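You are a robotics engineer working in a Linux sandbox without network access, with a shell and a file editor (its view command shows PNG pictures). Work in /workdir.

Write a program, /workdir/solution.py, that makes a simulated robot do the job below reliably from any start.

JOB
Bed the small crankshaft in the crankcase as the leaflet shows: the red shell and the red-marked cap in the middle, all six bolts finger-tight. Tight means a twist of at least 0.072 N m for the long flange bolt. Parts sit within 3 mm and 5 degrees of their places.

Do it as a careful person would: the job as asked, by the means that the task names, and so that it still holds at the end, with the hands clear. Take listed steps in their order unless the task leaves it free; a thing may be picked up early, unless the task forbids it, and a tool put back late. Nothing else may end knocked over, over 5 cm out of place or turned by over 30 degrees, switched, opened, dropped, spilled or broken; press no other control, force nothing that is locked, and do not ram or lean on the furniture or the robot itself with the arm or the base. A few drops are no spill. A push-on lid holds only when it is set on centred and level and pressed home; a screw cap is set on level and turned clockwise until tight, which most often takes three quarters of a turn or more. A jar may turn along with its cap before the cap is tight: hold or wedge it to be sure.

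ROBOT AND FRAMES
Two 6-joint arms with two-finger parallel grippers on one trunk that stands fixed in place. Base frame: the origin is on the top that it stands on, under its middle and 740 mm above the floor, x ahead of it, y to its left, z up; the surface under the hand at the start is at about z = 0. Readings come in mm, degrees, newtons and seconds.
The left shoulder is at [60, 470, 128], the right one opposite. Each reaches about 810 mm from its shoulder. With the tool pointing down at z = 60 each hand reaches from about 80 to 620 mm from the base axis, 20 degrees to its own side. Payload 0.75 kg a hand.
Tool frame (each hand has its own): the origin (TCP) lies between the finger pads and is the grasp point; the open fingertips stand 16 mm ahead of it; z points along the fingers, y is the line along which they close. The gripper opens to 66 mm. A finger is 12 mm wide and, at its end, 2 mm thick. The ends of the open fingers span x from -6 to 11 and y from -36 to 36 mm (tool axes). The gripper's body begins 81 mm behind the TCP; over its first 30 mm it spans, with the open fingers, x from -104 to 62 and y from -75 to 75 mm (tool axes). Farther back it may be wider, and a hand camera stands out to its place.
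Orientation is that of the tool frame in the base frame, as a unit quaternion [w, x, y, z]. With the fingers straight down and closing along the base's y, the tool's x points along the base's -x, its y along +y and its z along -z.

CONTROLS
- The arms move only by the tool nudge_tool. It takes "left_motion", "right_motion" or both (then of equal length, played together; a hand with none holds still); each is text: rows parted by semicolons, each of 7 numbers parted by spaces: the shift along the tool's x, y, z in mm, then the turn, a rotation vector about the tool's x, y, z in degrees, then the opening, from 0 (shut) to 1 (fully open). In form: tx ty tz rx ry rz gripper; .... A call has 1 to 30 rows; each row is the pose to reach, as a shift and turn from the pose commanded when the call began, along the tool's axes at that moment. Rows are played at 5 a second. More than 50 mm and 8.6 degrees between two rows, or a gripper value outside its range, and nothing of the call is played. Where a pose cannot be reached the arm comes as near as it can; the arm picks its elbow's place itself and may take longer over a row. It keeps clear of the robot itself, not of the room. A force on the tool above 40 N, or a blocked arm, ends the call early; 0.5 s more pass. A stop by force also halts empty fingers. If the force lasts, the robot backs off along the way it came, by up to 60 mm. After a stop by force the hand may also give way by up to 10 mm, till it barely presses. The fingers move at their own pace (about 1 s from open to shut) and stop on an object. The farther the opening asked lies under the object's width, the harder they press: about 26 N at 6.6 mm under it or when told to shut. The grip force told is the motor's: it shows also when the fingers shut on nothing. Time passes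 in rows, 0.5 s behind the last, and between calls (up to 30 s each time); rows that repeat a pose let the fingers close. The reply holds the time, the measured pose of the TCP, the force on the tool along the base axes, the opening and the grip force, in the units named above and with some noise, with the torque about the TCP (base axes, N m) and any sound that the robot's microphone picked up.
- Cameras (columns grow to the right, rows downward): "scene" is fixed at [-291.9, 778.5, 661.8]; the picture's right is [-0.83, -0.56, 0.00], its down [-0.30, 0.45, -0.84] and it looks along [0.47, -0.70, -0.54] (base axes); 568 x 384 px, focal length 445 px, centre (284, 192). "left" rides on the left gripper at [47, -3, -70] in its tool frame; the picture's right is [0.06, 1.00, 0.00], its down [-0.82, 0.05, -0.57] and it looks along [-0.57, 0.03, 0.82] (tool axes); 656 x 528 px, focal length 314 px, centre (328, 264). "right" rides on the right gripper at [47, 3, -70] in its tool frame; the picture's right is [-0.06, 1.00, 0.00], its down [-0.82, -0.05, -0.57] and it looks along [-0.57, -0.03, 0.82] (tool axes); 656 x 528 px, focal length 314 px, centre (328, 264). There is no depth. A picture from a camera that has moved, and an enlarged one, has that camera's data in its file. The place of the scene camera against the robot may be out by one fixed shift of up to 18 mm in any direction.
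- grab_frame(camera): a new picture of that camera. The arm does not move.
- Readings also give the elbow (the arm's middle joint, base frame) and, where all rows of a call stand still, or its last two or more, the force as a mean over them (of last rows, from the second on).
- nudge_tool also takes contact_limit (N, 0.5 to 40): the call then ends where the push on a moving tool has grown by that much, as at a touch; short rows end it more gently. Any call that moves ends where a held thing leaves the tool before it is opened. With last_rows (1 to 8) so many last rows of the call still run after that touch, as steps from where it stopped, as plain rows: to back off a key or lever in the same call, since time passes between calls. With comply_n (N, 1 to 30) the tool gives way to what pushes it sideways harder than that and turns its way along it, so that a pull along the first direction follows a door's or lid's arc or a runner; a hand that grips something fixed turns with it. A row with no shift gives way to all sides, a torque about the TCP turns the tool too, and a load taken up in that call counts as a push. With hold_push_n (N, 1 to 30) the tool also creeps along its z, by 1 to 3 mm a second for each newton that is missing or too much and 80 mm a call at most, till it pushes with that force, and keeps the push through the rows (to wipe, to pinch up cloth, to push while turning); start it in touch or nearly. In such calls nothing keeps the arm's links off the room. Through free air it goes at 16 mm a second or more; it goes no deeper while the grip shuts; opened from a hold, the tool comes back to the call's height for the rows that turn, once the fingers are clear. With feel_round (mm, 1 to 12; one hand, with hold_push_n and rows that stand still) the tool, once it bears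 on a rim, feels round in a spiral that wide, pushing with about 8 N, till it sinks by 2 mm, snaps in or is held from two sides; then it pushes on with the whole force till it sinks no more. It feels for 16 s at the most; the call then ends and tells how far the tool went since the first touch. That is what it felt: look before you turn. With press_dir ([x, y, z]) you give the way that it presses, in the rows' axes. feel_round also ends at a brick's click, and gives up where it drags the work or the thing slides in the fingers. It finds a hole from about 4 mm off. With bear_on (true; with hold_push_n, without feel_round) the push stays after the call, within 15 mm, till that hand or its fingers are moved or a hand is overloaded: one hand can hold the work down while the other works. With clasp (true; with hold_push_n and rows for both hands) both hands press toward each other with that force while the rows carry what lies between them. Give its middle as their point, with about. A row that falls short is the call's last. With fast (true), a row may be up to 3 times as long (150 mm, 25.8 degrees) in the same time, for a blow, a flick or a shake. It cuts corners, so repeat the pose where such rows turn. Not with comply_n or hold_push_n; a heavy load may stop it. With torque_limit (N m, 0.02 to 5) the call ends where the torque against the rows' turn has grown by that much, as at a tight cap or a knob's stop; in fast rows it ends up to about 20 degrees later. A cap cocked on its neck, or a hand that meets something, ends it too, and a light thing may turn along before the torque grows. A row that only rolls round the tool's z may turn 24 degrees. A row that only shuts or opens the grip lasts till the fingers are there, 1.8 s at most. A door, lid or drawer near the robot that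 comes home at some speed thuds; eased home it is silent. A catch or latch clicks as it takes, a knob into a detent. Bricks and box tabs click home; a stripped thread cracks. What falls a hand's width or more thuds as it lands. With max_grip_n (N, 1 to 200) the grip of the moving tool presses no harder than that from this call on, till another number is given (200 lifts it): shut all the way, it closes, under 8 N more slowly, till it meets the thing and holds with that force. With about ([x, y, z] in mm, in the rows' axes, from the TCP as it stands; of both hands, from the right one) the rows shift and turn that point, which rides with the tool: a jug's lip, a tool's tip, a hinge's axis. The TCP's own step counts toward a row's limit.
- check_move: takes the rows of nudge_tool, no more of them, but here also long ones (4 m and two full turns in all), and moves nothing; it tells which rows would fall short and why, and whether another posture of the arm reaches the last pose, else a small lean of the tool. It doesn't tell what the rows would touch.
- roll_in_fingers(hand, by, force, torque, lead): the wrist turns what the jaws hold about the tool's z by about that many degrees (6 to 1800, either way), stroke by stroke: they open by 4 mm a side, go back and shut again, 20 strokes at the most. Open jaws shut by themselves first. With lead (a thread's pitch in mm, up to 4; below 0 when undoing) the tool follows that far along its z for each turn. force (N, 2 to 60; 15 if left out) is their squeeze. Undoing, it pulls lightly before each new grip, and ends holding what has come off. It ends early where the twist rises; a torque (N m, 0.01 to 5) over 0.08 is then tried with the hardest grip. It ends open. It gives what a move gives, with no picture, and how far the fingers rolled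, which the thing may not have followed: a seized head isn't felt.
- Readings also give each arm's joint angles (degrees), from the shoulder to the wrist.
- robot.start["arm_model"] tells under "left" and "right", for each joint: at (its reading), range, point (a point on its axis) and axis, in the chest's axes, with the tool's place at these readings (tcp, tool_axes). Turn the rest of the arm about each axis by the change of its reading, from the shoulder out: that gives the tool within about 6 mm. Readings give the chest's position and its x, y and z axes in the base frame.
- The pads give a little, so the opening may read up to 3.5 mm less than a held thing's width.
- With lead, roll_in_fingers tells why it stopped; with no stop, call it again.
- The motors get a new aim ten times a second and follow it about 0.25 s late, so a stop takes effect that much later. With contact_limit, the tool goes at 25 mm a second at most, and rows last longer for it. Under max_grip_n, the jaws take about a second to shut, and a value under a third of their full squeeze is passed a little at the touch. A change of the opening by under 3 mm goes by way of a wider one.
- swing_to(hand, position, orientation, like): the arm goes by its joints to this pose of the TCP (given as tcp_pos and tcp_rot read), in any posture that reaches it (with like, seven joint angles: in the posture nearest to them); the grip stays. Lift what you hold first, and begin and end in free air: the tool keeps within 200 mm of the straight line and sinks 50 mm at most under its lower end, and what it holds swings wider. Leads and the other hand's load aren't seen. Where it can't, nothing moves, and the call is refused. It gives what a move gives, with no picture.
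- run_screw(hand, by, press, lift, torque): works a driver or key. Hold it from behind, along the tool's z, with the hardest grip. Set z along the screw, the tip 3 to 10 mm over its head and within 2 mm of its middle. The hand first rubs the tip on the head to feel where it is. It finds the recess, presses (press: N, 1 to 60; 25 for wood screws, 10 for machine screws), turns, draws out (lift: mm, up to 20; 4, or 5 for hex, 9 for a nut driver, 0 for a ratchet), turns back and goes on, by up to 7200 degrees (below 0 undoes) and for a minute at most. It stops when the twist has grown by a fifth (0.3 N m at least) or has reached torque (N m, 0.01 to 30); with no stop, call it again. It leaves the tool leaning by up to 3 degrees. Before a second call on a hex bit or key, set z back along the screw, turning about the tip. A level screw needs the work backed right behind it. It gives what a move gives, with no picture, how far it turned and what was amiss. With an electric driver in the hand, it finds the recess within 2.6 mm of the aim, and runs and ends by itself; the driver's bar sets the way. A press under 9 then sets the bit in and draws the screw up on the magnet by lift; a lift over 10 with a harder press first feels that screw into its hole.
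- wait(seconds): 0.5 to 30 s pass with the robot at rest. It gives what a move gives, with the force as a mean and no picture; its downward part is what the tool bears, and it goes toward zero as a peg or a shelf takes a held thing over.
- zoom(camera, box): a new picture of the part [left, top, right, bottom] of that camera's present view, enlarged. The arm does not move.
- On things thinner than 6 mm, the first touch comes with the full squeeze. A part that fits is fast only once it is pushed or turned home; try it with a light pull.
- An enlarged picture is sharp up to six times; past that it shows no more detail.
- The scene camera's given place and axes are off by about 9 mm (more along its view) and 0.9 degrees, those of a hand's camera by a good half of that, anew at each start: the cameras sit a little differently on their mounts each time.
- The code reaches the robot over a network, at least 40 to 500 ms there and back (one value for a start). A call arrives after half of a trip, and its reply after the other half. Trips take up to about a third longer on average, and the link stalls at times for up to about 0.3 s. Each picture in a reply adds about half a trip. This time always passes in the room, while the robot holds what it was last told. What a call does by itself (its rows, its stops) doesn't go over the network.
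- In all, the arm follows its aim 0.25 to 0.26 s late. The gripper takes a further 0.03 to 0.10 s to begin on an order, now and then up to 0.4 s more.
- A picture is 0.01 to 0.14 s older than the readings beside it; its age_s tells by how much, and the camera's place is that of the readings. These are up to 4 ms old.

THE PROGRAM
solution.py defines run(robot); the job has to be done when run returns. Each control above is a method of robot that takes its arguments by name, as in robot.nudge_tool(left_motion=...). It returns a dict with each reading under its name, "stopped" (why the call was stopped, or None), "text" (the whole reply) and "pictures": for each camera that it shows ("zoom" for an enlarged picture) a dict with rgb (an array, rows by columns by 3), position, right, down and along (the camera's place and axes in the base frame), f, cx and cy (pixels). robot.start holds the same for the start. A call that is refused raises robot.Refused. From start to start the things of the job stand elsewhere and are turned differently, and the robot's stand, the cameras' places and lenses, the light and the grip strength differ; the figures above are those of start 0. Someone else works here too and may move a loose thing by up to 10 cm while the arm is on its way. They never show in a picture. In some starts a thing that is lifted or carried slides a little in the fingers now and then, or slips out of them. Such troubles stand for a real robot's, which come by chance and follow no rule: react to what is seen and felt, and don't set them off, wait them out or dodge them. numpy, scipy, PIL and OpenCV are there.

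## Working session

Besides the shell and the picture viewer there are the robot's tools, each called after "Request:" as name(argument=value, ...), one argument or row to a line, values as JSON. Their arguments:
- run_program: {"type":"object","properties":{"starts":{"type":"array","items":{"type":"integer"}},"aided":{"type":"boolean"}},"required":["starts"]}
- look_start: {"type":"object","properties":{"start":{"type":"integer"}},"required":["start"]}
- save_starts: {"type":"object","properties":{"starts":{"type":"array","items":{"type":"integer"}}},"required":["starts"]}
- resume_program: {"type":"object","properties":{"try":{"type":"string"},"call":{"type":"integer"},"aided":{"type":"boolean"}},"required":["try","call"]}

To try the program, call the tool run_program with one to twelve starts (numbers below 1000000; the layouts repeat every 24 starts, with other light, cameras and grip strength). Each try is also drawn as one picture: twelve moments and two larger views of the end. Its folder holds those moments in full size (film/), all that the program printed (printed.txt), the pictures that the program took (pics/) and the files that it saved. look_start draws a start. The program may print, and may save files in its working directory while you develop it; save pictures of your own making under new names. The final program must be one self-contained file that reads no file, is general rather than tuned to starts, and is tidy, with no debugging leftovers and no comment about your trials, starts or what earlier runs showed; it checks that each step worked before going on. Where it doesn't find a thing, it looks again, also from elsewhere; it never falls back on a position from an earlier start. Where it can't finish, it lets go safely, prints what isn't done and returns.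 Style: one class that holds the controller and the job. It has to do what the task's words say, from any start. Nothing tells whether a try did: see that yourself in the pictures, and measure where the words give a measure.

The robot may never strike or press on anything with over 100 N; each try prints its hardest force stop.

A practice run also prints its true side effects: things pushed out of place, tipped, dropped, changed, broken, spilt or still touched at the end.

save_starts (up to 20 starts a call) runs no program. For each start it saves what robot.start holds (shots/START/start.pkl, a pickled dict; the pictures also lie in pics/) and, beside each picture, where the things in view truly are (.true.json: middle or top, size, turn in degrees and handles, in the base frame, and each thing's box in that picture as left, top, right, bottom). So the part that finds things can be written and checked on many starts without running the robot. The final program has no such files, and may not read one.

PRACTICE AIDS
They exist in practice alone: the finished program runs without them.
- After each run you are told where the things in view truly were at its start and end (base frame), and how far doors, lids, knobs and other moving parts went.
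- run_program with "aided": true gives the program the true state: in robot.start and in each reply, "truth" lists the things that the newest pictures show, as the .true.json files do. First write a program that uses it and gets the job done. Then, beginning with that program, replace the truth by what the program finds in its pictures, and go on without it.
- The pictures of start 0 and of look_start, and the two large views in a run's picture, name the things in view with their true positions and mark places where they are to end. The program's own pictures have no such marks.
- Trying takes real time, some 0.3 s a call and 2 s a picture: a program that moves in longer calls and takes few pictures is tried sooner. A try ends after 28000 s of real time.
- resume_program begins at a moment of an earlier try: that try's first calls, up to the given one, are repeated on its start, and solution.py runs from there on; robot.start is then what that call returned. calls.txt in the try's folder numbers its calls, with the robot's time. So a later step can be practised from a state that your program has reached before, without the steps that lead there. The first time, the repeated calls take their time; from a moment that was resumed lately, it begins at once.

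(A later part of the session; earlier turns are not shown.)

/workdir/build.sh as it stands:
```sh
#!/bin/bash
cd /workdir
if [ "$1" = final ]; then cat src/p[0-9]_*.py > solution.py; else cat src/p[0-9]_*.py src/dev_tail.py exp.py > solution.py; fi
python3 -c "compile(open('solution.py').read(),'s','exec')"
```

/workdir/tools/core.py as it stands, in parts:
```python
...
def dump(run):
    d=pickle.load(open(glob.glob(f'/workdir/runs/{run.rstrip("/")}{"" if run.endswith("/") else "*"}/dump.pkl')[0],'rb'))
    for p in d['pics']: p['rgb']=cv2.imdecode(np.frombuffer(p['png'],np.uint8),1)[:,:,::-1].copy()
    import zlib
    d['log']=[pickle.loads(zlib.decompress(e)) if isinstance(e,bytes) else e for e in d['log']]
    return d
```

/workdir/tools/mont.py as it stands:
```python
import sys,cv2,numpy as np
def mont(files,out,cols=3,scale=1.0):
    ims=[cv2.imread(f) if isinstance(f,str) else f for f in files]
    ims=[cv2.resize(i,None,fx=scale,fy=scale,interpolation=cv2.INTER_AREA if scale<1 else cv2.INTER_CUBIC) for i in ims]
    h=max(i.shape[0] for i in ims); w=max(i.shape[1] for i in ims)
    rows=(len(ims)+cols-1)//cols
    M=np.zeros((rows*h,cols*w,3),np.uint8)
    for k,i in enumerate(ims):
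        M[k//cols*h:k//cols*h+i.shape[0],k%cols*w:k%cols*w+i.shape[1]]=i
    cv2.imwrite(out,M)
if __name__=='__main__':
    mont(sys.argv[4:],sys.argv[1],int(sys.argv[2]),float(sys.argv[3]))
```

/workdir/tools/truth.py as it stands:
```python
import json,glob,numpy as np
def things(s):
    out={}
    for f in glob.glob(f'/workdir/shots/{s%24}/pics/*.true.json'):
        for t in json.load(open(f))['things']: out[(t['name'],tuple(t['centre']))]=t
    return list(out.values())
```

```bash
cd /workdir && cat src/p8_recovery.py src/p9_job.py src/dev_tail.py; cat exp.py
```

```text
    # ------------------------------------------------------------ parts that have fallen

    def obstructed(self, points, part):
        """Which of the points lie in the bench, the mast or a thing other than this part."""
        others = [(SHAPES[thing["kind"]]["solids"] + BULK.get(thing["kind"], []), thing["place"])
                  for thing in self.things if thing is not part]
        return np.any([inside(apply(inv(place), points), solids) for solids, place in others + [(MAST, np.eye(4))]]
                      + [points[:, 2] < 0], axis=0)

    def free_slots(self, part):
        """The empty places for this part in the holder that it came from."""
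        holder = part["holder"]
        return [slot for _, slot in (CONTENTS[holder["kind"]] if holder else ())
                if all(np.linalg.norm(slot - other["slot"]) > 1 for other in self.contents(holder))]

    def guesses(self, picture, part):
        """Poses in which this picture may show the fallen part, the likeliest first."""
        kind, model = part["kind"], fallen_shape(part["kind"])
        found = [self.fit(picture, model, place, level_spread(place, 4, 1, 5), 5.0, self.occluders(picture, [part]))[::-1]
                 for place in [part["place"]] + [part["holder"]["place"] @ slot for slot in self.free_slots(part)]]
        for (up, period), height in itertools.product(WAYS_UP[kind.split()[-1]], (2, 30) if kind == "bolt" else (3,)):
            found += scan(picture, model, period, shift(z=height) @ resting(model, up))
        taken = [apply(other["place"], model["core"]) for other in self.things
                 if other is not part and other["kind"].split()[-1] == kind.split()[-1]]
        for share, place in sorted(found, key=lambda entry: -entry[0]):
            core = apply(place, model["core"])
            if (share > 0.35 and self.obstructed(core + 3 * Z, part).mean() < 0.4
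                    and all(np.linalg.norm((core.mean(0) - SHOULDER[hand])[:2]) > 105 for hand in HANDS)
                    and all(np.linalg.norm((core - other).mean(0)[:2]) > 12 for other in taken)):
                taken.append(core)
                yield place

    def examine(self, hand, part, place, eye):
        """Measures from two sides a part that showed at this pose from the eye; gives the share of edges and its pose."""
        model, views, share = fallen_shape(part["kind"]), [], 0.0
        middle = apply(place, model["core"].mean(0))
        for aside in (-60, 60):
            across = unit(np.cross(Z, middle - SHOULDER[hand]))
            self.travel(hand, at_height(pointing_down(middle + aside * across), TRAVEL_HEIGHT))
            picture = self.look(hand, middle + grid(X, Y, 1, 2) * (25 + np.ptp(model["core"])))
            views.insert(0, (picture, self.occluders(picture, [part])))
            seen, ray = inv(picture["camera"]), unit(middle - eye)
            offsets = np.vstack([depth * ray + grid(X, Y, 3, 1.5) for depth in range(-30, 31, 3)]) @ seen[:3, :3].T
            tilted = [seen @ pose(middle, rot(tilt)) @ pose(-middle) @ place for tilt in grid(X, Y, 14, 14)]
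            fits = [fit_model(views, model, start, (4, 4, 4, 8, 8, 8), 2.0)
                    for _, start in sweep(picture, model, tilted, offsets, views[0][1], 1.5, 4)]
            if not fits:
                return 0.0, place
            fitted, share, _ = max(fits, key=lambda fit: fit[1])
            place, eye = picture["camera"] @ fitted, picture["camera"][:3, 3]
            middle = apply(place, model["core"].mean(0))
        return share, place

    def hunt(self, part):
        """Looks for a fallen part, first where it was last and then all over the bench, and notes its pose."""
        last, found = part["place"][:2, 3] - (40, 0), [(0.0, None)]
        stops = [(x, y * side) for x, y in ((-60, 200), (70, 110), (200, 170), (70, 300), (250, 450)) for side in (-1, 1)]
        for x, y in sorted([tuple(last)] + stops, key=lambda stop: np.linalg.norm(stop - last)):
            hand = HANDS[int(y < 0)]
            picture = self.look_over(hand, x, y)
            for guess in list(self.guesses(picture, part))[:3]:
                if max(share for share, _ in found) < 0.68:
                    found.append(self.examine(hand, part, guess, picture["camera"][:3, 3]))
            if max(share for share, _ in found) > 0.6:
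                break
        share, place = max(found, key=lambda entry: entry[0])
        if share < 0.5:
            raise RuntimeError(f"a {part['kind']} that slipped from the fingers was not found again")
        part["place"] = place @ turn(z=heading(place[2, :2])) if part["kind"] == "bolt" else place

    def stands_ready(self, part):
        """Whether a part stands as it can be taken: upright on the bench, or in its holder."""
        if part["place"][2, 2] < np.cos(np.radians(9)):
            return False
        for slot in self.free_slots(part):
            if np.linalg.norm((part["holder"]["place"] @ slot - part["place"])[:3, 3]) < 7.5:
                part.update({"in": part["holder"], "slot": slot})
                return True
        if part["holder"] is None and part["place"][2, 3] < 3 and part["place"][2, 2] > np.cos(np.radians(4)):
            part["place"] = at_height(upright(part["place"]), 0)
            return True
        return False

    def bare_spot(self, hand, part):
        """A place beside the arm with nothing on it, nor where the hand reaches out when it leans."""
        side = SIDE[hand]
        picture = self.look_over(hand, 270, 490 * side)
        spots = [np.array((x, y * side, 0.0)) for y in (460, 490, 430) for x in (290, 320, 350)]
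        area = np.vstack([grid(X, Y, 50, 10), 80 * side * Y + grid(X, 0.5 * Y, 80, 10)])

        def covered(spot):
            points = (spot + area)[np.linalg.norm((spot + area - part["place"][:3, 3])[:, :2], axis=1) > 60]
            return np.sum(clutter(picture, apply(inv(picture["camera"]), points)) == 1)
        return min(spots, key=covered)

    def regrasps(self, hand, part, spot):
        """Ways (grip, goal, width) to bring a fallen part a step nearer to standing ready, the best first.

        At the bare spot a part is turned over by taking it with the hand leaning and rolling the wrist."""
        kind, model, away, ways = part["kind"], fallen_shape(part["kind"]), SIDE[hand] * Y, []
        same = [np.eye(4)] + [turn(z=180)] * (HANDLING[kind]["period"] == 180)

        def at_spot(up, outward):
            rest = resting(model, up)
            return pose(spot, rot(Z * (heading(away) - heading(rest[:3, :3] @ outward)))) @ rest

        for alike, (up, point, closing, width, onto) in itertools.product(same, regrips(kind)):
            place = part["place"] @ alike
            if angle_between(place[2, :3], up) > 50:
                continue
            turns = angle_between(up, onto) > 1
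            steps = [(up, at_spot(up, onto if turns else np.cross(up, closing)), 5)]
            there = np.linalg.norm((place[:3, 3] - spot)[:2]) < 45 and angle_between(place[:3, :3] @ onto, away) < 35
            if part["holder"] and onto[2] == 1 and (there and kind == "bolt" or not turns):
                steps += [(onto, part["holder"]["place"] @ slot @ turn(z=yaw), 0) for slot in self.free_slots(part)
                          for yaw in range(0, 360, 20 if kind == "bolt" else HANDLING[kind]["period"])]
            elif turns and there:
                steps += [(onto, at_spot(onto, up), 0)]
            for (top, goal, cost), sign in itertools.product(steps, (-1, 1)):
                ahead = -unit(np.cross(closing, np.cross(place[2, :3] + top, closing)))
                axes = np.stack([sign * np.cross(closing, ahead), sign * closing, ahead], axis=1)
                grip = pose(point + 2.5 * ahead, axes) @ pose(-FINGERTIP)
                if within_reach(hand, place @ grip) and within_reach(hand, goal @ grip):
                    body = np.vstack([apply(where @ grip, HAND_OUTLINE) for where in (place, goal)])
                    by_leaflet = (apply(inv(self.case), body)[:, 0] > 115 + body[:, 2] / 2) & (np.abs(body[:, 1]) < 405)
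                    cost += (10 * self.obstructed(apply(place @ grip, finger_outline(width + 10)), part).sum()
                             + by_leaflet.sum() - min(body[:, 2].min(), 40) / 40)
                    if not self.obstructed(body, part).any():
                        ways.append((cost, alike @ grip, goal @ inv(alike), width))
        return [way[1:] for way in sorted(ways, key=lambda way: way[0])]

    def transfer(self, hand, part, grip, goal, width):
        """Takes a fallen part with this grip (the tool's pose in its frame) and puts it down at the goal."""
        model, holder = fallen_shape(part["kind"]), part["holder"]
        self.travel(hand, shift(z=50) @ part["place"] @ grip)
        picture = self.look(hand, apply(part["place"], model["core"].mean(0)) + grid(X, Y, 1, 2) * np.ptp(model["core"]))
        place, share = self.fit(picture, model, part["place"], level_spread(part["place"], 3, 0.2, 3), 3.0,
                                self.occluders(picture, [part]))
        if share > 0.5:
            part["place"] = place
        if not self.grasp(hand, part, part["place"] @ grip, width, 12):
            return
        self.travel(hand, shift(z=45) @ goal @ inv(part["held"]))
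        stowing = holder and np.linalg.norm((goal - holder["place"])[:2, 3]) < 60
        if stowing:
            place, share = self.fit_standing(self.look(hand), holder, 4, (-2, 0, 2), 0.2)
            goal = (place if share > 0.45 else holder["place"]) @ inv(holder["place"]) @ goal
        part["place"], target = goal, goal @ inv(part["held"])
        if stowing and part["kind"] == "bolt":
            if self.feel_for_hole(hand, shift(z=-6) @ target) is None:
                self.move(hand, shift(z=30) @ target, 3)
            self.let_go(hand, 27)
        else:
            self.sink(hand, target, 12, 0.8, 1.0, 6)
            self.move(hand, shift(z=1 if stowing else -1) @ target, 2)
            self.let_go(hand, width + 12, 50)
        self.call("wait", seconds=3)

    def recover(self, part):
        """Finds a part that has slipped from the fingers and sets it up to be taken again."""
        part.update({"in": None, "slot": None})
        for _ in range(10):
            part["held"] = None
            for hand in HANDS:
                self.load[hand] = 0.0
                self.set_fingers(hand, FULL_GAP)
            self.hunt(part)
            if self.stands_ready(part):
                return
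            hand = HANDS[int(part["place"][1, 3] < 0)]
            if part["holder"]:
                hand = HANDS[int(part["holder"]["place"][1, 3] < 0)]
                self.locate(hand, part["holder"], pointing_down(part["holder"]["place"][:3, 3]))
            way = next((way for way in self.regrasps(hand, part, self.bare_spot(hand, part))[:12]
                        if self.clear(hand, part["place"] @ way[0]) and self.clear(hand, way[1] @ way[0])), None)
            if way is not None:
                self.transfer(hand, part, *way)
            elif not self.drag(hand, part):
                break
        raise RuntimeError(f"a {part['kind']} that slipped from the fingers could not be set up again")

    def tighten(self, bolt):
        """Turns a bolt in by half turns of the wrist till the fingers are forced apart on its head."""
        hand = min(HANDS, key=lambda hand: np.linalg.norm(bolt["place"][:3, 3] - SHOULDER[hand]))
        tips = HANDLING["bolt"]["tips"]
        self.set_fingers(hand, FULL_GAP)
        self.travel(hand, shift(z=20) @ pose(bolt["place"][:3, 3]) @ gripping(tips))
        picture = self.look(hand, apply(bolt["place"], grid(X, Y, 30, 60)))
        head = upright(self.fit_standing(picture, bolt, 2, range(-30, 30, 10), 0.1)[0])
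        first = 90 - 15 * SIDE[hand]
        yaw = first + wrap(heading(head[:3, 0]) - first, 60)
        self.set_fingers(hand, 22)
        self.move(hand, shift(z=14) @ pose(head[:3, 3], rot(Z * yaw)) @ gripping(tips))
        turned = 0
        while turned < 3300:
            sunk = min(turned / 360 * BOLT_PITCH, BOLT_PROUD)
            target = shift(z=-sunk) @ pose(head[:3, 3], rot(Z * yaw)) @ gripping(tips)
            if not turned:
                self.move(hand, target, 4)
            self.settle(hand, target, 1.0 if turned else 0.5, 0.8, (0.5, 0.5, 2), 3 if turned else 12)
            self.set_fingers(hand, 0)
            step, stroke, tight = 180 if turned < 1900 else 20, 0, False
            while stroke < 180 and not tight:
                self.play(hand, [self.aim[hand] @ turn(z=step * share) for share in (0.5, 1)])
                stroke += step
                tight = self.gap(hand) > 12.6 or abs(self.reading[hand + "_wrist_torque"][2]) > 0.24
            turned += stroke
            if tight:
                break
            self.opening[hand] = 22 / FULL_GAP
            self.play(hand, [self.aim[hand] @ turn(z=angle) for angle in (0, -90, -180)])
        self.let_go(hand, 24, 22)
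        bolt["slot"] = shift(z=-BOLT_PROUD) @ bolt["slot"]
        bolt["place"] = self.case @ bolt["slot"]
        self.inspect(hand, bolt)
        return turned

    # ------------------------------------------------------------ the job

    def install(self, kind, seat, relay=None):
        """Brings a part of this kind to its seat, by way of the relay seat where it takes both arms."""
        loose = [part for part in self.things if part["kind"] == kind and part["in"] is not self.crankcase]
        part = min(loose, key=lambda part: min(np.linalg.norm(part["place"][:3, 3] - SHOULDER[hand]) for hand in HANDS))
        nominal = inv(gripping(HANDLING[kind]["tips"]))
        for attempt in range(12):
            hands = sorted((hand for hand in HANDS if self.grasps(hand, part)),
                           key=lambda hand: np.linalg.norm(part["place"][:3, 3] - SHOULDER[hand]))
            direct = [hand for hand in hands if self.approach(hand, part, seat, nominal) is not None]
            hand, goal = (direct[0], seat) if direct else (hands[0], relay)
            if self.take(hand, part) and self.set_in(hand, part, self.approach(hand, part, goal, part["held"])):
                self.inspect(hand, part)
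                if goal is seat:
                    return part
            elif part["held"] is not None or attempt % 5 == 4:
                self.recover(part)
        raise RuntimeError(f"the {kind} could not be set in")

    def prepare(self):
        for hand in HANDS:
            self.restore_aim(hand)
            self.move(hand, at_height(self.tool(hand), max(self.tool(hand)[2, 3], 240)))
            self.park(hand)
        for hand in HANDS:
            self.calibrate(hand)
        if not self.read_flywheel_end():
            raise RuntimeError("the label at the flywheel end was not found")
        self.crankcase = self.add_thing("crankcase", self.case)
        standing = [self.add_thing(kind, None) for kind in ON_THE_BENCH]
        for holder in standing:
            for kind, slot in CONTENTS.get(holder["kind"], ()):
                self.add_thing(kind, None, holder, slot)
        missing = self.survey(standing)
        if missing:
            raise RuntimeError("not found: " + ", ".join(thing["kind"] for thing in missing))

    def seats(self):
        """The bearings' places along the crankcase, the one that both arms reach best coming last."""
        return sorted(SADDLES, key=lambda y: -abs(apply(self.case, y * Y)[1]))

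    def fit_shells(self):
        holder = next(thing for thing in self.things if thing["kind"] == "shell holder")
        hand = HANDS[int(holder["place"][1, 3] < 0)]
        any(self.locate(hand, holder, pointing_down(holder["place"][:3, 3])) for _ in range(3))
        for y in sorted(SADDLES, key=abs):
            self.install("copper shell" if y else "red shell", shift(y=y))
        self.put_back(holder)

    def fit_crankshaft(self):
        self.install("crankshaft", np.eye(4))

    def fit_caps(self):
        for y in self.seats():
            self.install("narrow cap" if y else "wide cap", shift(y=y), shift(y=self.seats()[-1]))

    def fit_bolts(self):
        height = CAP_HEIGHT + BOLT_PROUD
        near = min((-BOLT_X, BOLT_X), key=lambda x: apply(self.case, x * X)[0])
        for y, x in itertools.product(self.seats(), (-near, near)):
            self.install("bolt", shift(x, y, height), shift(near, self.seats()[-1], height))

    def tighten_bolts(self):
        for bolt in [part for part in self.contents(self.crankcase) if part["kind"] == "bolt"]:
            self.tighten(bolt)


import resource, zlib, pickle, sys, time, traceback, copy, glob
RESUME=None
def f(v): return '['+' '.join(f'{x:.1f}' for x in np.ravel(v))+']'
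class Dev(Assembler):
    def __init__(self, robot):
        self.n=0; self.pics=[]; self.log=[]; self.marks={}; self.lines=[]; self.seen={}; self.shot=0
        if RESUME:
            D=pickle.load(open(min(glob.glob(f'/workdir/runs/{RESUME[0]}*/dump.pkl'),key=len),'rb'))
            self.__dict__.update(D['marks'][RESUME[1]]); self.robot=robot; self.reading=robot.start
            assert self.n==RESUME[1]
        else: super().__init__(robot)
    def note(self,*a,loud=False):
        l=f"{self.n} t{self.reading['t']:.0f} "+' '.join(str(round(x,2)) if isinstance(x,float) else str(x) for x in a); self.lines.append(l)
        if loud: print(l)
    def call(self, control, **a):
        r=super().call(control,**a); self.n+=1
        self.log.append(zlib.compress(pickle.dumps((self.n,control,a,{k:(v[:700] if k=='text' else v) for k,v in r.items() if k!='pictures'}))))
        if r.get('pictures'): self.shot+=1
        if 'left_tcp_pos' in r:
            extra=' '.join(l for l in r['text'].split('\n') if not l.startswith(('t: ','left_','right_','chest','truth')) and 'joints allow' not in l)
            if r.get('stopped') or extra: self.note(control,'>>',extra[:110],loud=not any(w in extra for w in ('thud','heard','sound')))
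        return r
    def look(self, hand, points=None):
        p=super().look(hand,points); p['n']=self.n
        self.pics.append({**{k:v for k,v in p.items() if k!='rgb'},'png':cv2.imencode('.jpg',p['rgb'][:,:,::-1],[1,97])[1].tobytes()}); return p
    def settle(self,hand,target,*a,**k):
        n=self.n; r=super().settle(hand,target,*a,**k)
        self.note('  settle',r,self.n-n,f(pose_error(target,self.tool(hand))),'z',float(target[2,3])); return r
    def fit_standing(self,p,t,*a):
        r=super().fit_standing(p,t,*a); self.note(' standing',t['kind'],r[1],f(untwist(inv(t['place'])@r[0])),'at',f(r[0][:3,3]),loud=r[1]<.56); return r
    def fit_held(self,p,t):
        r=super().fit_held(p,t); e=untwist(inv(t['held'])@r[0]); self.note(' held',t['kind'],r[1],f(e),loud=r[1]<.5 or abs(e).max()>3); return r
    def fit_case(self,p):
        r=super().fit_case(p); self.note(' case',f(untwist(inv(self.case)@r)),loud=r is self.case); return r
    def fit(self,*a):
        r=super().fit(*a); self.shares=getattr(self,'shares',[])[-9:]+[r[1]]; return r
    def inspect(self,h,t):
        self.shares=[]; r=super().inspect(h,t); self.note('INSPECT',t['kind'],f(t['slot'][:3,3]),max(self.shares[1:]),None if r is None else f(untwist(r))); return r
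    def spot(self,p,t,*a):
        r=super().spot(p,t,*a)
        if r: self.note('spot',t['kind'],float(r),f(t['place'][:3,3]),round(heading(t['place'][:3,0])))
        return r
    def take(self,h,t):
        self.note('TAKE',h,t['kind'],f(t['place'][:3,3])); r=super().take(h,t); self.note('taken',t['kind'],r,self.gap(h),loud=not r); return r
    def slide(self,h,t,s):
        e=untwist(inv(t['place'])@s); r=super().slide(h,t,s); self.note('SLID',t['kind'],f(e),r,loud=True); return r
    def let_go(self,h,*a):
        self.note(' let go at',f(apply(inv(self.case)@self.tool(h),FINGERTIP)),'gap',self.gap(h),'F',self.reading[h+'_ft_force']); return super().let_go(h,*a)
    def install(self,*a):
        self.mark('install '+a[0]); return super().install(*a)
    def tighten(self,b):
        self.mark('tighten'); r=super().tighten(b); self.note('TIGHT',r); return r
    def state(self):
        s={k:v for k,v in self.__dict__.items() if k not in('robot','pics','log','plain_view','reading','marks','lines','install')}
        s['plain_view']={h:{'f':p['f'],'cx':p['cx'],'cy':p['cy'],'rgb':np.zeros((*p['rgb'].shape[:2],0))} for h,p in self.plain_view.items()}
        return copy.deepcopy(s)
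    def mark(self,label=''): self.marks[self.n]=self.state(); self.note('MARK',label); self.dump()
    def dump(self):
        pickle.dump(dict(pics=self.pics,log=self.log,state=self.state(),marks=self.marks),open('dump.pkl','wb'))
        open('notes.txt','w').write('\n'.join(self.lines)+'\n')
np.set_printoptions(suppress=True,linewidth=200,precision=2)
def run(robot):
    d=Dev(robot); t=time.time()
    try: experiment(d)
    except Exception: print(' | '.join(l.strip()[-70:] for l in traceback.format_exc().split('\n') if l.strip() and 'File' not in l and '^' not in l)[-350:])
    print('real',round(time.time()-t),'cpu',round(time.process_time()),'MB',resource.getrusage(0).ru_maxrss//1024); d.dump()
def experiment(d):
    d.prepare(); d.mark('prepared')
    caps=[t for t in d.things if 'cap' in t['kind']]
    h='right'; cap=min(caps,key=lambda t:np.linalg.norm(t['place'][:3,3]-SHOULDER[h]))
    print(f(cap['place'][:3,3]),heading(cap['place'][:3,0]))
    P=upright(cap['place']); out=np.sign((P[:3,3]-SHOULDER[h])@P[:3,0])
    for along in(0,26):
      for yaw in(0,180):
        row=[]
        for lean in(-30,0,15,25,35,45):
            T=P@shift(along*out,0,20)@turn(y=lean*out)@gripping((0,0,0),yaw)
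            row.append('reach' if not within_reach(h,T) else d.clear(h,T))
        print(along,yaw,row)
    for h in HANDS:
      s=SIDE[h]
      for x,y in((290,460),(330,480)):
        for az in(60,90,120,-60,-90,30,-30):
          row=[]
          for yaw in(0,180):
            T=pose((x,y*s,8),rot(Z*az*s))@turn(y=45)@gripping((0,0,0),yaw)
            row.append((f(joints_for(h,T)[3:]),'reach' if not within_reach(h,T) else d.clear(h,T)))
          if h=='left': print(x,y,az,row)
    # shells dropped on the bench for pictures
    h='left'
    for k,part in enumerate([t for t in d.things if 'shell' in t['kind'] and t['in']]):
        try:
            if not any(d.take(h,part) for _ in range(3)): continue
        except RuntimeError: continue
        T=pose((300+20*k,380+60*k,(50,45,70)[k]),rot(Z*90))@[turn(y=-60),turn(x=50),turn(y=40,x=30)][k]@gripping((0,0,0),0)
        d.travel(h,T); d.set_fingers(h,66); d.move(h,shift(z=100)@T); d.things=[t for t in d.things if t is not part]
    d.mark('scattered')
    for x,y,z in((300,440,280),(300,440,150),(340,480,150)):
        d.travel(h,pointing_down((x,y,z))); d.look(h,(x+30,y,0)+grid(X,Y,z*.45,z*.9)); d.pics[-1]['tag']=('shell',)
```

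```bash
cd /workdir && ls runs | tr '\n' ' '; grep -h INSPECT runs/035*/notes.txt | cut -d' ' -f3- | sort | awk '{print}' | cut -c1-90 | head -120
```

```text
002_start1 004_start5 005_start5 006_start7 007_start7 008_start7 009_start2 009_start7 010_start2 010_start7 011_start7 012_start7 013_start3 014_start3 015_start3 016_start3 017_start3 018_start3 019_start3 020_start3 021_start3 022_start3 023_start3 024_start0 024_start11 024_start13 024_start16 024_start18 024_start2 024_start5 024_start8 025_start18 026_start18 027_start18 028_start18 029_start18 030_start14 030_start2 030_start3 031_start14 031_start28 031_start3 031_start32 031_start34 031_start35 031_start36 031_start37 031_start40 031_start42 031_start43 031_start45 034_start12 034_start14 034_start18 034_start30 034_start35 034_start37 034_start38 034_start43 034_start48 034_start59 035_start28 035_start3 035_start34 035_start35 035_start36 035_start37 035_start40 035_start42 035_start43 035_start45 036_start1 036_start13 036_start15 036_start16 036_start17 036_start2 036_start5 036_start6 037_start21 037_start42 INSPECT bolt [-26.5 -66.0 36.0] 0.67 [0.3 0.0 -0.0 -0.0 -0.0 -5.0]
INSPECT bolt [-26.5 -66.0 36.0] 0.69 [-0.3 -0.0 0.0 0.0 0.0 -8.0]
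INSPECT bolt [-26.5 -66.0 36.0] 0.77 [0.4 -0.3 0.2 -0.0 0.0 2.0]
INSPECT bolt [-26.5 -66.0 36.0] 0.79 [0.5 -0.0 0.1 -0.0 0.0 0.5]
INSPECT bolt [-26.5 -66.0 36.0] 0.8 [0.0 -0.1 0.2 0.0 -0.0 -1.6]
INSPECT bolt [-26.5 0.0 36.0] 0.72 [0.3 0.1 -0.1 -0.0 0.0 -0.6]
INSPECT bolt [-26.5 0.0 36.0] 0.72 [0.4 0.1 0.1 0.0 -0.0 1.7]
INSPECT bolt [-26.5 0.0 36.0] 0.74 [-0.2 0.0 -0.2 0.0 0.0 -4.0]
INSPECT bolt [-26.5 0.0 36.0] 0.76 [-0.2 -0.1 0.1 0.0 -0.0 -0.8]
INSPECT bolt [-26.5 0.0 36.0] 0.76 [-0.4 0.1 0.1 -0.0 0.0 3.3]
INSPECT bolt [-26.5 66.0 36.0] 0.68 [0.4 -0.3 -0.0 -0.0 0.0 5.0]
INSPECT bolt [-26.5 66.0 36.0] 0.7 [-0.3 0.5 0.0 -0.0 -0.0 -6.9]
INSPECT bolt [-26.5 66.0 36.0] 0.7 [0.2 0.1 -0.1 -0.0 0.0 -0.8]
INSPECT bolt [-26.5 66.0 36.0] 0.72 [-0.2 0.1 -0.1 -0.0 0.0 -0.2]
INSPECT bolt [-26.5 66.0 36.0] 0.8 [-0.4 0.2 0.1 -0.0 -0.0 -0.3]
INSPECT bolt [26.5 -66.0 36.0] 0.7 [-0.3 -0.1 0.2 0.0 0.0 0.2]
INSPECT bolt [26.5 -66.0 36.0] 0.72 [-0.2 -0.1 -0.1 -0.0 -0.0 3.7]
INSPECT bolt [26.5 -66.0 36.0] 0.76 [-0.2 0.3 -0.2 -0.0 -0.0 2.3]
INSPECT bolt [26.5 -66.0 36.0] 0.79 [0.0 -0.0 -0.2 0.0 -0.0 -1.5]
INSPECT bolt [26.5 -66.0 36.0] 0.82 [0.4 0.1 -0.1 -0.0 0.0 1.4]
INSPECT bolt [26.5 0.0 36.0] 0.67 [0.1 0.1 -0.1 0.0 0.0 0.6]
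INSPECT bolt [26.5 0.0 36.0] 0.74 [0.3 -0.1 -0.1 -0.0 0.0 -3.0]
INSPECT bolt [26.5 0.0 36.0] 0.76 [0.3 0.0 -0.2 0.0 0.0 1.2]
INSPECT bolt [26.5 0.0 36.0] 0.77 [-0.4 -0.3 -0.1 0.0 -0.0 -0.4]
INSPECT bolt [26.5 0.0 36.0] 0.83 [-0.1 0.2 0.0 0.0 0.0 2.2]
INSPECT bolt [26.5 66.0 36.0] 0.62 [-0.1 0.0 0.0 0.0 0.0 -0.8]
INSPECT bolt [26.5 66.0 36.0] 0.69 [0.3 0.3 -0.1 -0.0 0.0 6.0]
INSPECT bolt [26.5 66.0 36.0] 0.75 [-0.2 -0.0 -0.0 0.0 0.0 -1.7]
INSPECT bolt [26.5 66.0 36.0] 0.76 [0.3 -0.5 -0.1 0.0 0.0 0.3]
INSPECT bolt [26.5 66.0 36.0] 0.81 [-0.0 0.2 0.0 -0.0 -0.0 -1.3]
INSPECT copper shell [0.0 -66.0 0.0] 0.63 [0.2 0.0 -0.1 -0.0 1.2 -0.0]
INSPECT copper shell [0.0 -66.0 0.0] 0.8 [0.1 0.1 0.0 0.0 15.4 0.0]
INSPECT copper shell [0.0 -66.0 0.0] 0.82 [-0.0 -0.0 -0.0 -0.0 -3.7 0.0]
INSPECT copper shell [0.0 -66.0 0.0] 0.83 [-0.0 0.0 -0.0 0.0 -3.8 -0.0]
INSPECT copper shell [0.0 -66.0 0.0] 0.94 [-0.0 0.0 0.0 0.0 0.1 0.0]
INSPECT copper shell [0.0 -66.0 0.0] 0.96 [-0.0 -0.0 -0.0 -0.0 0.3 0.0]
INSPECT copper shell [0.0 -66.0 0.0] 0.96 [-0.0 0.0 -0.0 -0.0 -1.9 0.0]
INSPECT copper shell [0.0 -66.0 0.0] 0.97 [-0.0 0.1 -0.0 -0.0 -3.7 0.1]
INSPECT copper shell [0.0 -66.0 0.0] 0.98 [-0.1 -0.0 -0.0 0.0 -1.5 -0.0]
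INSPECT copper shell [0.0 -66.0 0.0] 0.98 [0.0 -0.0 0.0 -0.0 -1.1 0.0]
INSPECT copper shell [0.0 66.0 0.0] 0.69 [-0.1 0.0 0.0 0.0 -16.3 0.0]
INSPECT copper shell [0.0 66.0 0.0] 0.87 [0.2 -0.0 -0.1 0.1 2.9 0.1]
INSPECT copper shell [0.0 66.0 0.0] 0.88 [0.1 -0.1 0.0 -0.0 14.3 0.0]
INSPECT copper shell [0.0 66.0 0.0] 0.94 [-0.1 0.0 -0.0 0.0 0.2 -0.0]
INSPECT copper shell [0.0 66.0 0.0] 0.96 [-0.0 0.0 -0.0 -0.0 -3.5 0.0]
INSPECT copper shell [0.0 66.0 0.0] 0.98 [0.4 0.0 0.3 0.0 5.4 -0.0]
INSPECT copper shell [0.0 66.0 0.0] 1.0 [-0.0 -0.0 0.0 -0.0 -1.1 0.0]
INSPECT copper shell [0.0 66.0 0.0] 1.0 [0.0 -0.0 0.0 -0.0 -2.8 0.0]
INSPECT copper shell [0.0 66.0 0.0] 1.0 [0.1 -0.0 0.0 0.0 -1.6 -0.0]
INSPECT copper shell [0.0 66.0 0.0] 1.0 [0.2 -0.0 0.1 -0.0 3.1 0.0]
INSPECT crankshaft [0.0 0.0 0.0] 0.72 [0.1 -0.2 -0.1 -0.1 0.3 -0.0]
INSPECT crankshaft [0.0 0.0 0.0] 0.74 [-0.1 -0.0 -0.0 -0.1 0.8 0.1]
INSPECT crankshaft [0.0 0.0 0.0] 0.75 [-0.1 -0.5 -0.3 -0.2 0.1 0.0]
INSPECT crankshaft [0.0 0.0 0.0] 0.75 [0.2 0.1 -0.1 -0.2 -0.1 -0.1]
INSPECT crankshaft [0.0 0.0 0.0] 0.77 [0.2 0.0 -0.2 -0.1 0.3 -0.0]
INSPECT crankshaft [0.0 0.0 0.0] 0.78 [0.2 -0.6 -0.2 -0.1 -0.3 -0.0]
INSPECT crankshaft [0.0 0.0 0.0] 0.79 [0.2 0.1 -0.2 -0.1 -0.3 -0.0]
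INSPECT crankshaft [0.0 0.0 0.0] 0.8 [0.2 -0.6 -0.3 -0.1 -0.0 -0.0]
INSPECT crankshaft [0.0 0.0 0.0] 0.81 [0.2 -0.6 -0.2 -0.1 0.1 0.0]
INSPECT crankshaft [0.0 0.0 0.0] 0.82 [0.2 -0.1 -0.3 -0.0 0.3 -0.0]
INSPECT narrow cap [0.0 -66.0 0.0] 0.71 [0.5 0.9 0.0 -0.1 -0.4 -0.1]
INSPECT narrow cap [0.0 -66.0 0.0] 0.75 [-0.3 0.4 0.1 -0.1 0.3 -0.0]
INSPECT narrow cap [0.0 -66.0 0.0] 0.75 [-0.4 0.2 0.1 -0.0 0.3 -0.0]
INSPECT narrow cap [0.0 -66.0 0.0] 0.81 [-0.4 -0.3 0.0 0.0 0.2 0.2]
INSPECT narrow cap [0.0 -66.0 0.0] 0.81 [0.1 -0.8 0.1 0.1 -0.4 0.1]
INSPECT narrow cap [0.0 -66.0 0.0] 0.81 [0.3 -0.2 0.0 0.0 -0.3 0.3]
INSPECT narrow cap [0.0 -66.0 0.0] 0.81 [0.3 0.1 0.1 -0.0 -0.5 0.1]
INSPECT narrow cap [0.0 -66.0 0.0] 0.83 [0.1 0.1 0.0 -0.0 -0.7 0.3]
INSPECT narrow cap [0.0 66.0 0.0] 0.68 [-0.8 -0.7 0.0 0.1 -0.0 -0.4]
INSPECT narrow cap [0.0 66.0 0.0] 0.74 [1.1 1.0 0.1 -0.2 0.5 -0.4]
INSPECT narrow cap [0.0 66.0 0.0] 0.76 [0.3 -0.3 0.1 -0.0 -0.5 0.2]
INSPECT narrow cap [0.0 66.0 0.0] 0.77 [0.1 0.3 0.1 -0.0 -0.6 -0.0]
INSPECT narrow cap [0.0 66.0 0.0] 0.8 [0.2 -0.2 0.1 0.0 -0.5 -0.2]
INSPECT red shell [0.0 0.0 0.0] 0.47 [0.1 -1.2 0.0 -0.0 -32.0 0.1]
INSPECT red shell [0.0 0.0 0.0] 0.7 [0.2 0.0 -0.1 0.0 0.1 0.0]
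INSPECT red shell [0.0 0.0 0.0] 0.79 [0.2 0.1 -0.1 0.0 3.7 0.1]
INSPECT red shell [0.0 0.0 0.0] 0.81 [-0.1 -0.0 -0.0 0.0 -3.2 -0.0]
INSPECT red shell [0.0 0.0 0.0] 0.82 [-0.1 -0.0 -0.0 -0.0 -1.5 0.0]
INSPECT red shell [0.0 0.0 0.0] 0.85 [-0.2 0.2 -0.1 0.0 -1.8 0.1]
INSPECT red shell [0.0 0.0 0.0] 0.85 [0.3 0.0 0.1 0.0 -12.7 -0.1]
INSPECT red shell [0.0 0.0 0.0] 0.86 [-0.2 0.0 -0.0 -0.0 -2.2 0.0]
INSPECT red shell [0.0 0.0 0.0] 0.88 [-0.1 0.0 -0.1 -0.0 -2.1 0.1]
INSPECT red shell [0.0 0.0 0.0] 0.89 [-0.1 0.2 -0.1 -0.0 -2.6 0.1]
INSPECT wide cap [0.0 0.0 0.0] 0.76 [0.5 -0.3 0.1 0.0 -1.6 -0.1]
INSPECT wide cap [0.0 0.0 0.0] 0.77 [-0.3 -0.8 0.0 0.1 -0.1 -0.4]
INSPECT wide cap [0.0 0.0 0.0] 0.81 [0.4 0.2 -0.0 0.0 -0.4 -0.4]
INSPECT wide cap [0.0 0.0 0.0] 0.83 [0.3 0.6 0.0 -0.1 -0.1 0.1]
```

```bash
cd /workdir && cat tools/core.py tools/sub.py tools/falltest.py tools/scantest.py; grep -E "INSPECT|TIGHT" runs/030*/notes.txt | tail -14
```

```text
import glob,json
exec(compile(''.join(open(_f).read() for _f in sorted(glob.glob('/workdir/src/p[1-9]_*.py'))),'src','exec'))
def load(p):
    c=json.load(open(p[:-4]+'.json')); c={k:np.array(v) if isinstance(v,list) else v for k,v in c.items()}
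    c['rgb']=cv2.imread(p)[:,:,::-1].copy(); return c
def camT(c):
    u,_,v=np.linalg.svd(np.stack([c['right'],c['down'],c['along']],1)); return pose(c['position'],u@v)
def overlay(c,items,others=(),scale=1):
    im=cv2.resize(c['rgb'][:,:,::-1],None,fx=scale,fy=scale,interpolation=cv2.INTER_CUBIC).copy()
    for m,M in items:
        e=visible_edges(c,m,M,others)
        if not len(e): continue
        sc=c['f']/np.median(apply(M,e[:,:3])[:,2])
        off,w,n,s=match_edges(c,e,M,max(2,.5*sc))
        for p,o,ww in zip(project(c,s),off,w):
            cv2.circle(im,tuple((((p+.5)*scale-.5)*16).astype(int)),int(16*1.1),(0,255,0) if ww>0 and abs(o)<.3*sc+.4 else (255,0,255),-1,cv2.LINE_AA,4)
    return im
from mont import mont
def dims(builder,par,free,views,reach=(1.5,1,.7,.5,.4),others=None,spread=[20]*6):
    """fit dimensions: views = [(pic,place)]; builder(**par) must keep the number of samples (uses nearest-sample mapping otherwise)"""
    par=dict(par); Ms=[v[1] for v in views]
    for r in reach:
      for it in range(2):
        m=builder(**par); Js=[];os_=[];ws=[]
        for k,(c,_) in enumerate(views):
            M=Ms[k]; e=visible_edges(c,m,M,others[k] if others else ()); sc=c['f']/np.median(apply(M,e[:,:3])[:,2])
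            off,w,n,s=match_edges(c,e,M,max(2,r*sc)); J=np.zeros((len(e),len(free)+6*len(views)))
            J[:,len(free)+6*k:][:,:6]=edge_jacobian(c,e,M,n,s)
            for i,f in enumerate(free):
                e2=visible_edges(c,builder(**{**par,f:par[f]+.002}),M)
                from scipy.spatial import cKDTree
                d,j=cKDTree(e2[:,:3]).query(e[:,:3])
                J[:,i]=np.where(d<.02,((project(c,apply(M,e2[j,:3]))-project(c,s))*n).sum(1)/.002,0)
            Js.append(J/sc);os_.append(off/sc);ws.append(w)
        J=np.vstack(Js);o=np.concatenate(os_);w=np.concatenate(ws);x=np.zeros(J.shape[1])
        for _ in range(5):
            W=w/(1+((o-J@x)/(.4*r))**2)**2
            x=np.linalg.solve(J.T@(J*W[:,None])+np.eye(len(x))*1e-3+np.diag([.05]*len(free)+[0]*6*len(views)),J.T@(W*o))
        for i,f in enumerate(free): par[f]+=x[i]
        Ms=[M@twist(x[len(free)+6*k:][:6]) for k,M in enumerate(Ms)]
    print({k:round(float(par[k]),2) for k in free},'inl',np.mean((abs(o-J@x)<.2)&(w>0)).round(2))
    return par,Ms
import pickle
np.set_printoptions(suppress=True,linewidth=200,precision=2)
def dump(run):
    d=pickle.load(open(glob.glob(f'/workdir/runs/{run.rstrip("/")}{"" if run.endswith("/") else "*"}/dump.pkl')[0],'rb'))
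    for p in d['pics']: p['rgb']=cv2.imdecode(np.frombuffer(p['png'],np.uint8),1)[:,:,::-1].copy()
    import zlib
    d['log']=[pickle.loads(zlib.decompress(e)) if isinstance(e,bytes) else e for e in d['log']]
    return d
def sub(p,*pairs):
    p='/workdir/'+p; s=open(p).read()
    for a,b in zip(pairs[::2],pairs[1::2]):
        assert s.count(a)==1,(p,a,s.count(a))
        s=s.replace(a,b)
    open(p,'w').write(s)
import sys,time; sys.path.insert(0,'tools')
from core import *
def cases():
    out=[]
    for s,k in((2,'bolt'),(5,'bolt'),(6,'bolt'),(13,'bolt'),(15,'bolt'),(17,'bolt'),(16,'wide cap'),(16,'bolt'),(2,'narrow cap')):
        d=dump(f'036_start{s}/'); out.append((s,k,[p for p in d['pics'] if p.get('tag') and p['tag'][0]==k][-2:][::-1],d))
    for s,k,n in((35,'wide cap',419),(45,'narrow cap',331)):
        d=dump(f'035_start{s}/'); out.append((s,k,[p for p in d['pics'] if p['n']>n][:2][::-1],d))
    d=dump('037_start42/'); ps=[p for p in d['pics'] if p.get('tag')]
    out+=[(42,'red shell',ps[:2],d),(42,'copper shell',ps[:2],d)]
    for c in out:
        for p in c[2]:
            for k in('tone','maps','clutter'): p.pop(k,None)
    return [c[:3]+(c[3]['state']['things'],) for c in out]
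import os
if not os.path.exists('/tmp/fall.pkl'): pickle.dump(cases(),open('/tmp/fall.pkl','wb'))
C=pickle.load(open('/tmp/fall.pkl','rb'))
if __name__=='__main__':
  for s,k,ps,things in C:
    p=ps[0]; t=time.time(); m=fallen_shape(k); F=[]
    for i,(rest,period) in enumerate(rests(k)):
        for h in(2,30) if k=='bolt' else (3,):
            F+=[(sh,P,i,h) for sh,P in scan(p,m,period,shift(z=h)@rest)]
    F.sort(key=lambda f:-f[0])
    print(s,k,round(time.time()-t,1),[(round(sh,2),i,h,P[:3,3].round().astype(int).tolist()) for sh,P,i,h in F[:6]])
import sys,time; sys.path.insert(0,'/workdir/tools')
from core import *
from truth import things
NAMES={'shell holder':'shell holder','crankshaft holder':'crankshaft holder','bolt holder':'long bolt holder','narrow cap':'narrow main cap','wide cap':'wide main cap'}
def model(k): return combine([(SHAPES[k],np.eye(4))]+[(SHAPES[a],b) for a,b in CONTENTS.get(k,())])
for run in sys.argv[1:]:
    d=dump(run+'/'); P=[p for p in d['pics'] if p['tool'][2,3]>275][:6]; t0=time.process_time()
    T={}
    for n,c,a,r in d['log']:
        for t in r.get('truth') or []: T[(t['name'],round(t['centre'][0]/20),round(t['centre'][1]/20))]=t
    out=[]
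    for k,nm in NAMES.items():
        tr=[t for t in T.values() if t['name']==nm]; best=[0]*len(tr); false=0
        for p in P:
            for s,pl in scan(p,model(k),180 if 'cap' in k else 360):
                dd=[np.hypot(*(pl[:2,3]-t['centre'][:2])) for t in tr]
                if dd and min(dd)<16: i=int(np.argmin(dd)); best[i]=max(best[i],s)
                elif not('cap' in k and any('cap' in t['name'] and np.hypot(*(pl[:2,3]-t['centre'][:2]))<16 for t in T.values())): false=max(false,s)
        out.append(f"{k[:5]} {' '.join('%.2f'%b for b in best)} /{false:.2f}")
    print(run,' | '.join(out),'cpu %.0f'%(time.process_time()-t0),flush=True)
runs/030_start2/notes.txt:963 t1816 INSPECT bolt [-26.5 0.0 28.0] 0.73 [-0.4 -0.3 0.3 0.0 -0.0 -16.5]
runs/030_start2/notes.txt:963 t1816 TIGHT 2180
runs/030_start2/notes.txt:1089 t2038 INSPECT bolt [-26.5 66.0 28.0] 0.75 [-0.4 -0.2 0.0 -0.0 -0.0 -12.4]
runs/030_start2/notes.txt:1089 t2038 TIGHT 2180
runs/030_start2/notes.txt:1198 t2235 INSPECT bolt [-26.5 -66.0 28.0] 0.72 [-0.2 -0.2 0.2 -0.0 0.0 -17.2]
runs/030_start2/notes.txt:1198 t2235 TIGHT 2180
runs/030_start2/notes.txt:1317 t2449 INSPECT bolt [26.5 0.0 28.0] 0.78 [-0.2 -0.3 0.1 0.0 -0.0 -16.9]
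runs/030_start2/notes.txt:1317 t2449 TIGHT 2200
runs/030_start2/notes.txt:1429 t2651 INSPECT bolt [26.5 66.0 28.0] 0.72 [-0.6 -0.2 -0.1 0.0 -0.0 -14.5]
runs/030_start2/notes.txt:1429 t2651 TIGHT 2240
runs/030_start2/notes.txt:1543 t2858 INSPECT bolt [26.5 -66.0 28.0] 0.77 [-0.1 -0.2 -0.0 0.0 -0.0 -15.2]
runs/030_start2/notes.txt:1543 t2858 TIGHT 2180
runs/030_start3/notes.txt:137 t324 INSPECT red shell [0.0 0.0 0.0] 0.61 [-0.1 0.0 -0.0 0.0 -6.3 -0.0]
runs/030_start3/notes.txt:176 t400 INSPECT copper shell [0.0 -66.0 0.0] 1.0 [-0.0 0.0 -0.0 -0.0 -2.4 0.0]
```

```bash
cd /workdir && grep -E "INSPECT (red|copper)" runs/035*/notes.txt | grep -E " -?[0-9]{2}\.[0-9] -?0\.[0-9]\]" ; ./build.sh && python3 tools/scantest.py 034_start12 034_start37 034_start43 034_start59 034_start38 2>&1 | tail; ls runs/035_start28
```

```text
runs/035_start28/notes.txt:133 t276 INSPECT red shell [0.0 0.0 0.0] 0.85 [0.3 0.0 0.1 0.0 -12.7 -0.1]
runs/035_start28/notes.txt:202 t394 INSPECT copper shell [0.0 -66.0 0.0] 0.96 [-0.0 0.0 -0.0 -0.0 -1.9 0.0]
runs/035_start28/notes.txt:254 t479 INSPECT copper shell [0.0 66.0 0.0] 1.0 [0.2 -0.0 0.1 -0.0 3.1 0.0]
runs/035_start3/notes.txt:155 t360 INSPECT copper shell [0.0 -66.0 0.0] 0.82 [-0.0 -0.0 -0.0 -0.0 -3.7 0.0]
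runs/035_start3/notes.txt:192 t431 INSPECT copper shell [0.0 66.0 0.0] 1.0 [-0.0 -0.0 0.0 -0.0 -1.1 0.0]
runs/035_start34/notes.txt:120 t245 INSPECT red shell [0.0 0.0 0.0] 0.47 [0.1 -1.2 0.0 -0.0 -32.0 0.1]
runs/035_start34/notes.txt:163 t322 INSPECT copper shell [0.0 -66.0 0.0] 0.94 [-0.0 0.0 0.0 0.0 0.1 0.0]
runs/035_start34/notes.txt:212 t397 INSPECT copper shell [0.0 66.0 0.0] 1.0 [0.1 -0.0 0.0 0.0 -1.6 -0.0]
runs/035_start35/notes.txt:160 t326 INSPECT copper shell [0.0 -66.0 0.0] 0.63 [0.2 0.0 -0.1 -0.0 1.2 -0.0]
runs/035_start35/notes.txt:201 t392 INSPECT copper shell [0.0 66.0 0.0] 0.69 [-0.1 0.0 0.0 0.0 -16.3 0.0]
runs/035_start36/notes.txt:171 t311 INSPECT copper shell [0.0 -66.0 0.0] 0.98 [0.0 -0.0 0.0 -0.0 -1.1 0.0]
runs/035_start36/notes.txt:212 t374 INSPECT copper shell [0.0 66.0 0.0] 1.0 [0.0 -0.0 0.0 -0.0 -2.8 0.0]
runs/035_start37/notes.txt:168 t309 INSPECT copper shell [0.0 -66.0 0.0] 0.98 [-0.1 -0.0 -0.0 0.0 -1.5 -0.0]
runs/035_start37/notes.txt:208 t370 INSPECT copper shell [0.0 66.0 0.0] 0.94 [-0.1 0.0 -0.0 0.0 0.2 -0.0]
runs/035_start40/notes.txt:188 t356 INSPECT copper shell [0.0 -66.0 0.0] 0.8 [0.1 0.1 0.0 0.0 15.4 0.0]
runs/035_start40/notes.txt:237 t433 INSPECT copper shell [0.0 66.0 0.0] 0.87 [0.2 -0.0 -0.1 0.1 2.9 0.1]
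runs/035_start42/notes.txt:175 t346 INSPECT copper shell [0.0 -66.0 0.0] 0.83 [-0.0 0.0 -0.0 0.0 -3.8 -0.0]
runs/035_start42/notes.txt:210 t406 INSPECT copper shell [0.0 66.0 0.0] 0.96 [-0.0 0.0 -0.0 -0.0 -3.5 0.0]
runs/035_start43/notes.txt:254 t443 INSPECT copper shell [0.0 -66.0 0.0] 0.96 [-0.0 -0.0 -0.0 -0.0 0.3 0.0]
runs/035_start43/notes.txt:297 t517 INSPECT copper shell [0.0 66.0 0.0] 0.98 [0.4 0.0 0.3 0.0 5.4 -0.0]
runs/035_start45/notes.txt:190 t329 INSPECT copper shell [0.0 -66.0 0.0] 0.97 [-0.0 0.1 -0.0 -0.0 -3.7 0.1]
runs/035_start45/notes.txt:231 t391 INSPECT copper shell [0.0 66.0 0.0] 0.88 [0.1 -0.1 0.0 -0.0 14.3 0.0]
034_start12 shell  /0.91 | crank  /0.71 | bolt   /0.69 | narro  /0.80 | wide   /0.75 cpu 29
034_start37 shell  /0.74 | crank  /0.70 | bolt   /0.71 | narro  /0.86 | wide   /0.83 cpu 42
034_start43 shell  /0.81 | crank  /0.65 | bolt   /0.71 | narro  /0.78 | wide   /0.77 cpu 55
034_start59 shell  /0.75 | crank  /0.72 | bolt   /0.75 | narro  /0.79 | wide   /0.80 cpu 36
034_start38 shell  /0.92 | crank  /0.83 | bolt   /0.67 | narro  /0.74 | wide   /0.74 cpu 45
calls.txt
dump.pkl
film
film.png
notes.txt
pics
printed.txt
solution.py
```

```bash
cd /workdir && cat tools/mont.py | head -20; cat > /tmp/a.py <<'E'
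import sys; sys.path.insert(0,'/workdir/tools')
from core import *
ims=[]
for run,ns in (('035_start34/',(120,163,212)),('035_start35/',(201,)),('035_start40/',(188,)),('035_start45/',(231,))):
    d=dump(run)
    for n in ns:
        p=min(d['pics'],key=lambda p:abs(p['n']-n)); ims.append(p['rgb'][100:500,100:560,::-1])
cv2.imwrite('/workdir/view/a.png',np.vstack([np.hstack(ims[:3]),np.hstack(ims[3:])]))
E
rm -f view/a.png; python3 /tmp/a.py; sed -n 20,50p runs/035_start34/notes.txt | cut -c1-150
```

```text
import sys,cv2,numpy as np
def mont(files,out,cols=3,scale=1.0):
    ims=[cv2.imread(f) if isinstance(f,str) else f for f in files]
    ims=[cv2.resize(i,None,fx=scale,fy=scale,interpolation=cv2.INTER_AREA if scale<1 else cv2.INTER_CUBIC) for i in ims]
    h=max(i.shape[0] for i in ims); w=max(i.shape[1] for i in ims)
    rows=(len(ims)+cols-1)//cols
    M=np.zeros((rows*h,cols*w,3),np.uint8)
    for k,i in enumerate(ims):
        M[k//cols*h:k//cols*h+i.shape[0],k%cols*w:k%cols*w+i.shape[1]]=i
    cv2.imwrite(out,M)
if __name__=='__main__':
    mont(sys.argv[4:],sys.argv[1],int(sys.argv[2]),float(sys.argv[3]))
114 t237  let go at [-0.1 -0.6 -19.7] gap 22.0 F [-0.3, 0.5, 0.7]
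120 t245  case [-0.2 -0.5 0.2 0.0 0.1 -0.0]
120 t245 INSPECT red shell [0.0 0.0 0.0] 0.47 [0.1 -1.2 0.0 -0.0 -32.0 0.1]
120 t245 MARK install copper shell
120 t245 TAKE left copper shell [-16.6 323.4 30.4]
125 t254  standing shell holder 0.92 [-0.1 -1.7 1.3 0.0 0.0 0.3] at [2.8 273.4 1.7]
132 t269  standing copper shell 0.79 [-1.2 0.8 0.0 -0.0 0.0 0.3] at [-17.7 322.0 30.9]
137 t277   settle True 3 [0.2 0.2 0.2 -0.0 -0.0 -0.2] z 43.88
138 t279   settle True 0 [-0.1 0.1 0.2 -0.1 0.2 0.2] z 27.88
141 t284 taken copper shell True 17.2
147 t298  held copper shell 0.9 [-1.6 0.1 -3.4 0.1 0.9 -0.0]
147 t298  case [-0.2 -0.6 0.8 0.1 -0.0 -0.0]
153 t307   settle True 5 [-0.1 0.3 -0.0 0.0 -0.0 0.0] z 82.39
157 t314  let go at [-0.4 -66.6 -19.5] gap 18.0 F [-0.1, -4.0, 0.6]
163 t322  case [-0.4 -0.5 0.3 0.2 -0.1 0.0]
163 t322 INSPECT copper shell [0.0 -66.0 0.0] 0.94 [-0.0 0.0 0.0 0.0 0.1 0.0]
163 t322 MARK install copper shell
163 t322 TAKE left copper shell [2.8 273.4 30.9]
168 t331  standing shell holder 0.86 [-0.4 1.4 1.8 -0.0 0.1 0.0] at [1.9 274.5 2.7]
172 t335  standing copper shell 0.94 [-0.4 -0.7 -0.0 0.0 0.0 0.4] at [1.8 273.7 31.3]
180 t347   settle True 6 [0.3 -0.2 0.5 -0.3 -0.0 -0.2] z 44.34
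190 t361   settle True 9 [0.0 0.3 -0.3 0.0 0.0 -0.0] z 28.34
193 t366 taken copper shell True 16.9
198 t376  held copper shell 0.85 [0.4 -0.1 -3.4 -0.1 -1.2 0.1]
198 t376  case [-0.4 -0.4 -0.3 -0.2 -0.1 -0.0]
202 t382   settle True 3 [-0.1 -0.0 0.6 -0.0 -0.1 0.1] z 81.64
206 t389  let go at [-0.6 65.5 -20.6] gap 18.2 F [-0.7, -1.4, 0.3]
212 t397  case [-0.1 -0.4 -0.2 0.0 0.0 -0.0]
212 t397 INSPECT copper shell [0.0 66.0 0.0] 1.0 [0.1 -0.0 0.0 0.0 -1.6 -0.0]
212 t397 MARK fit_crankshaft
212 t397 MARK install crankshaft
```

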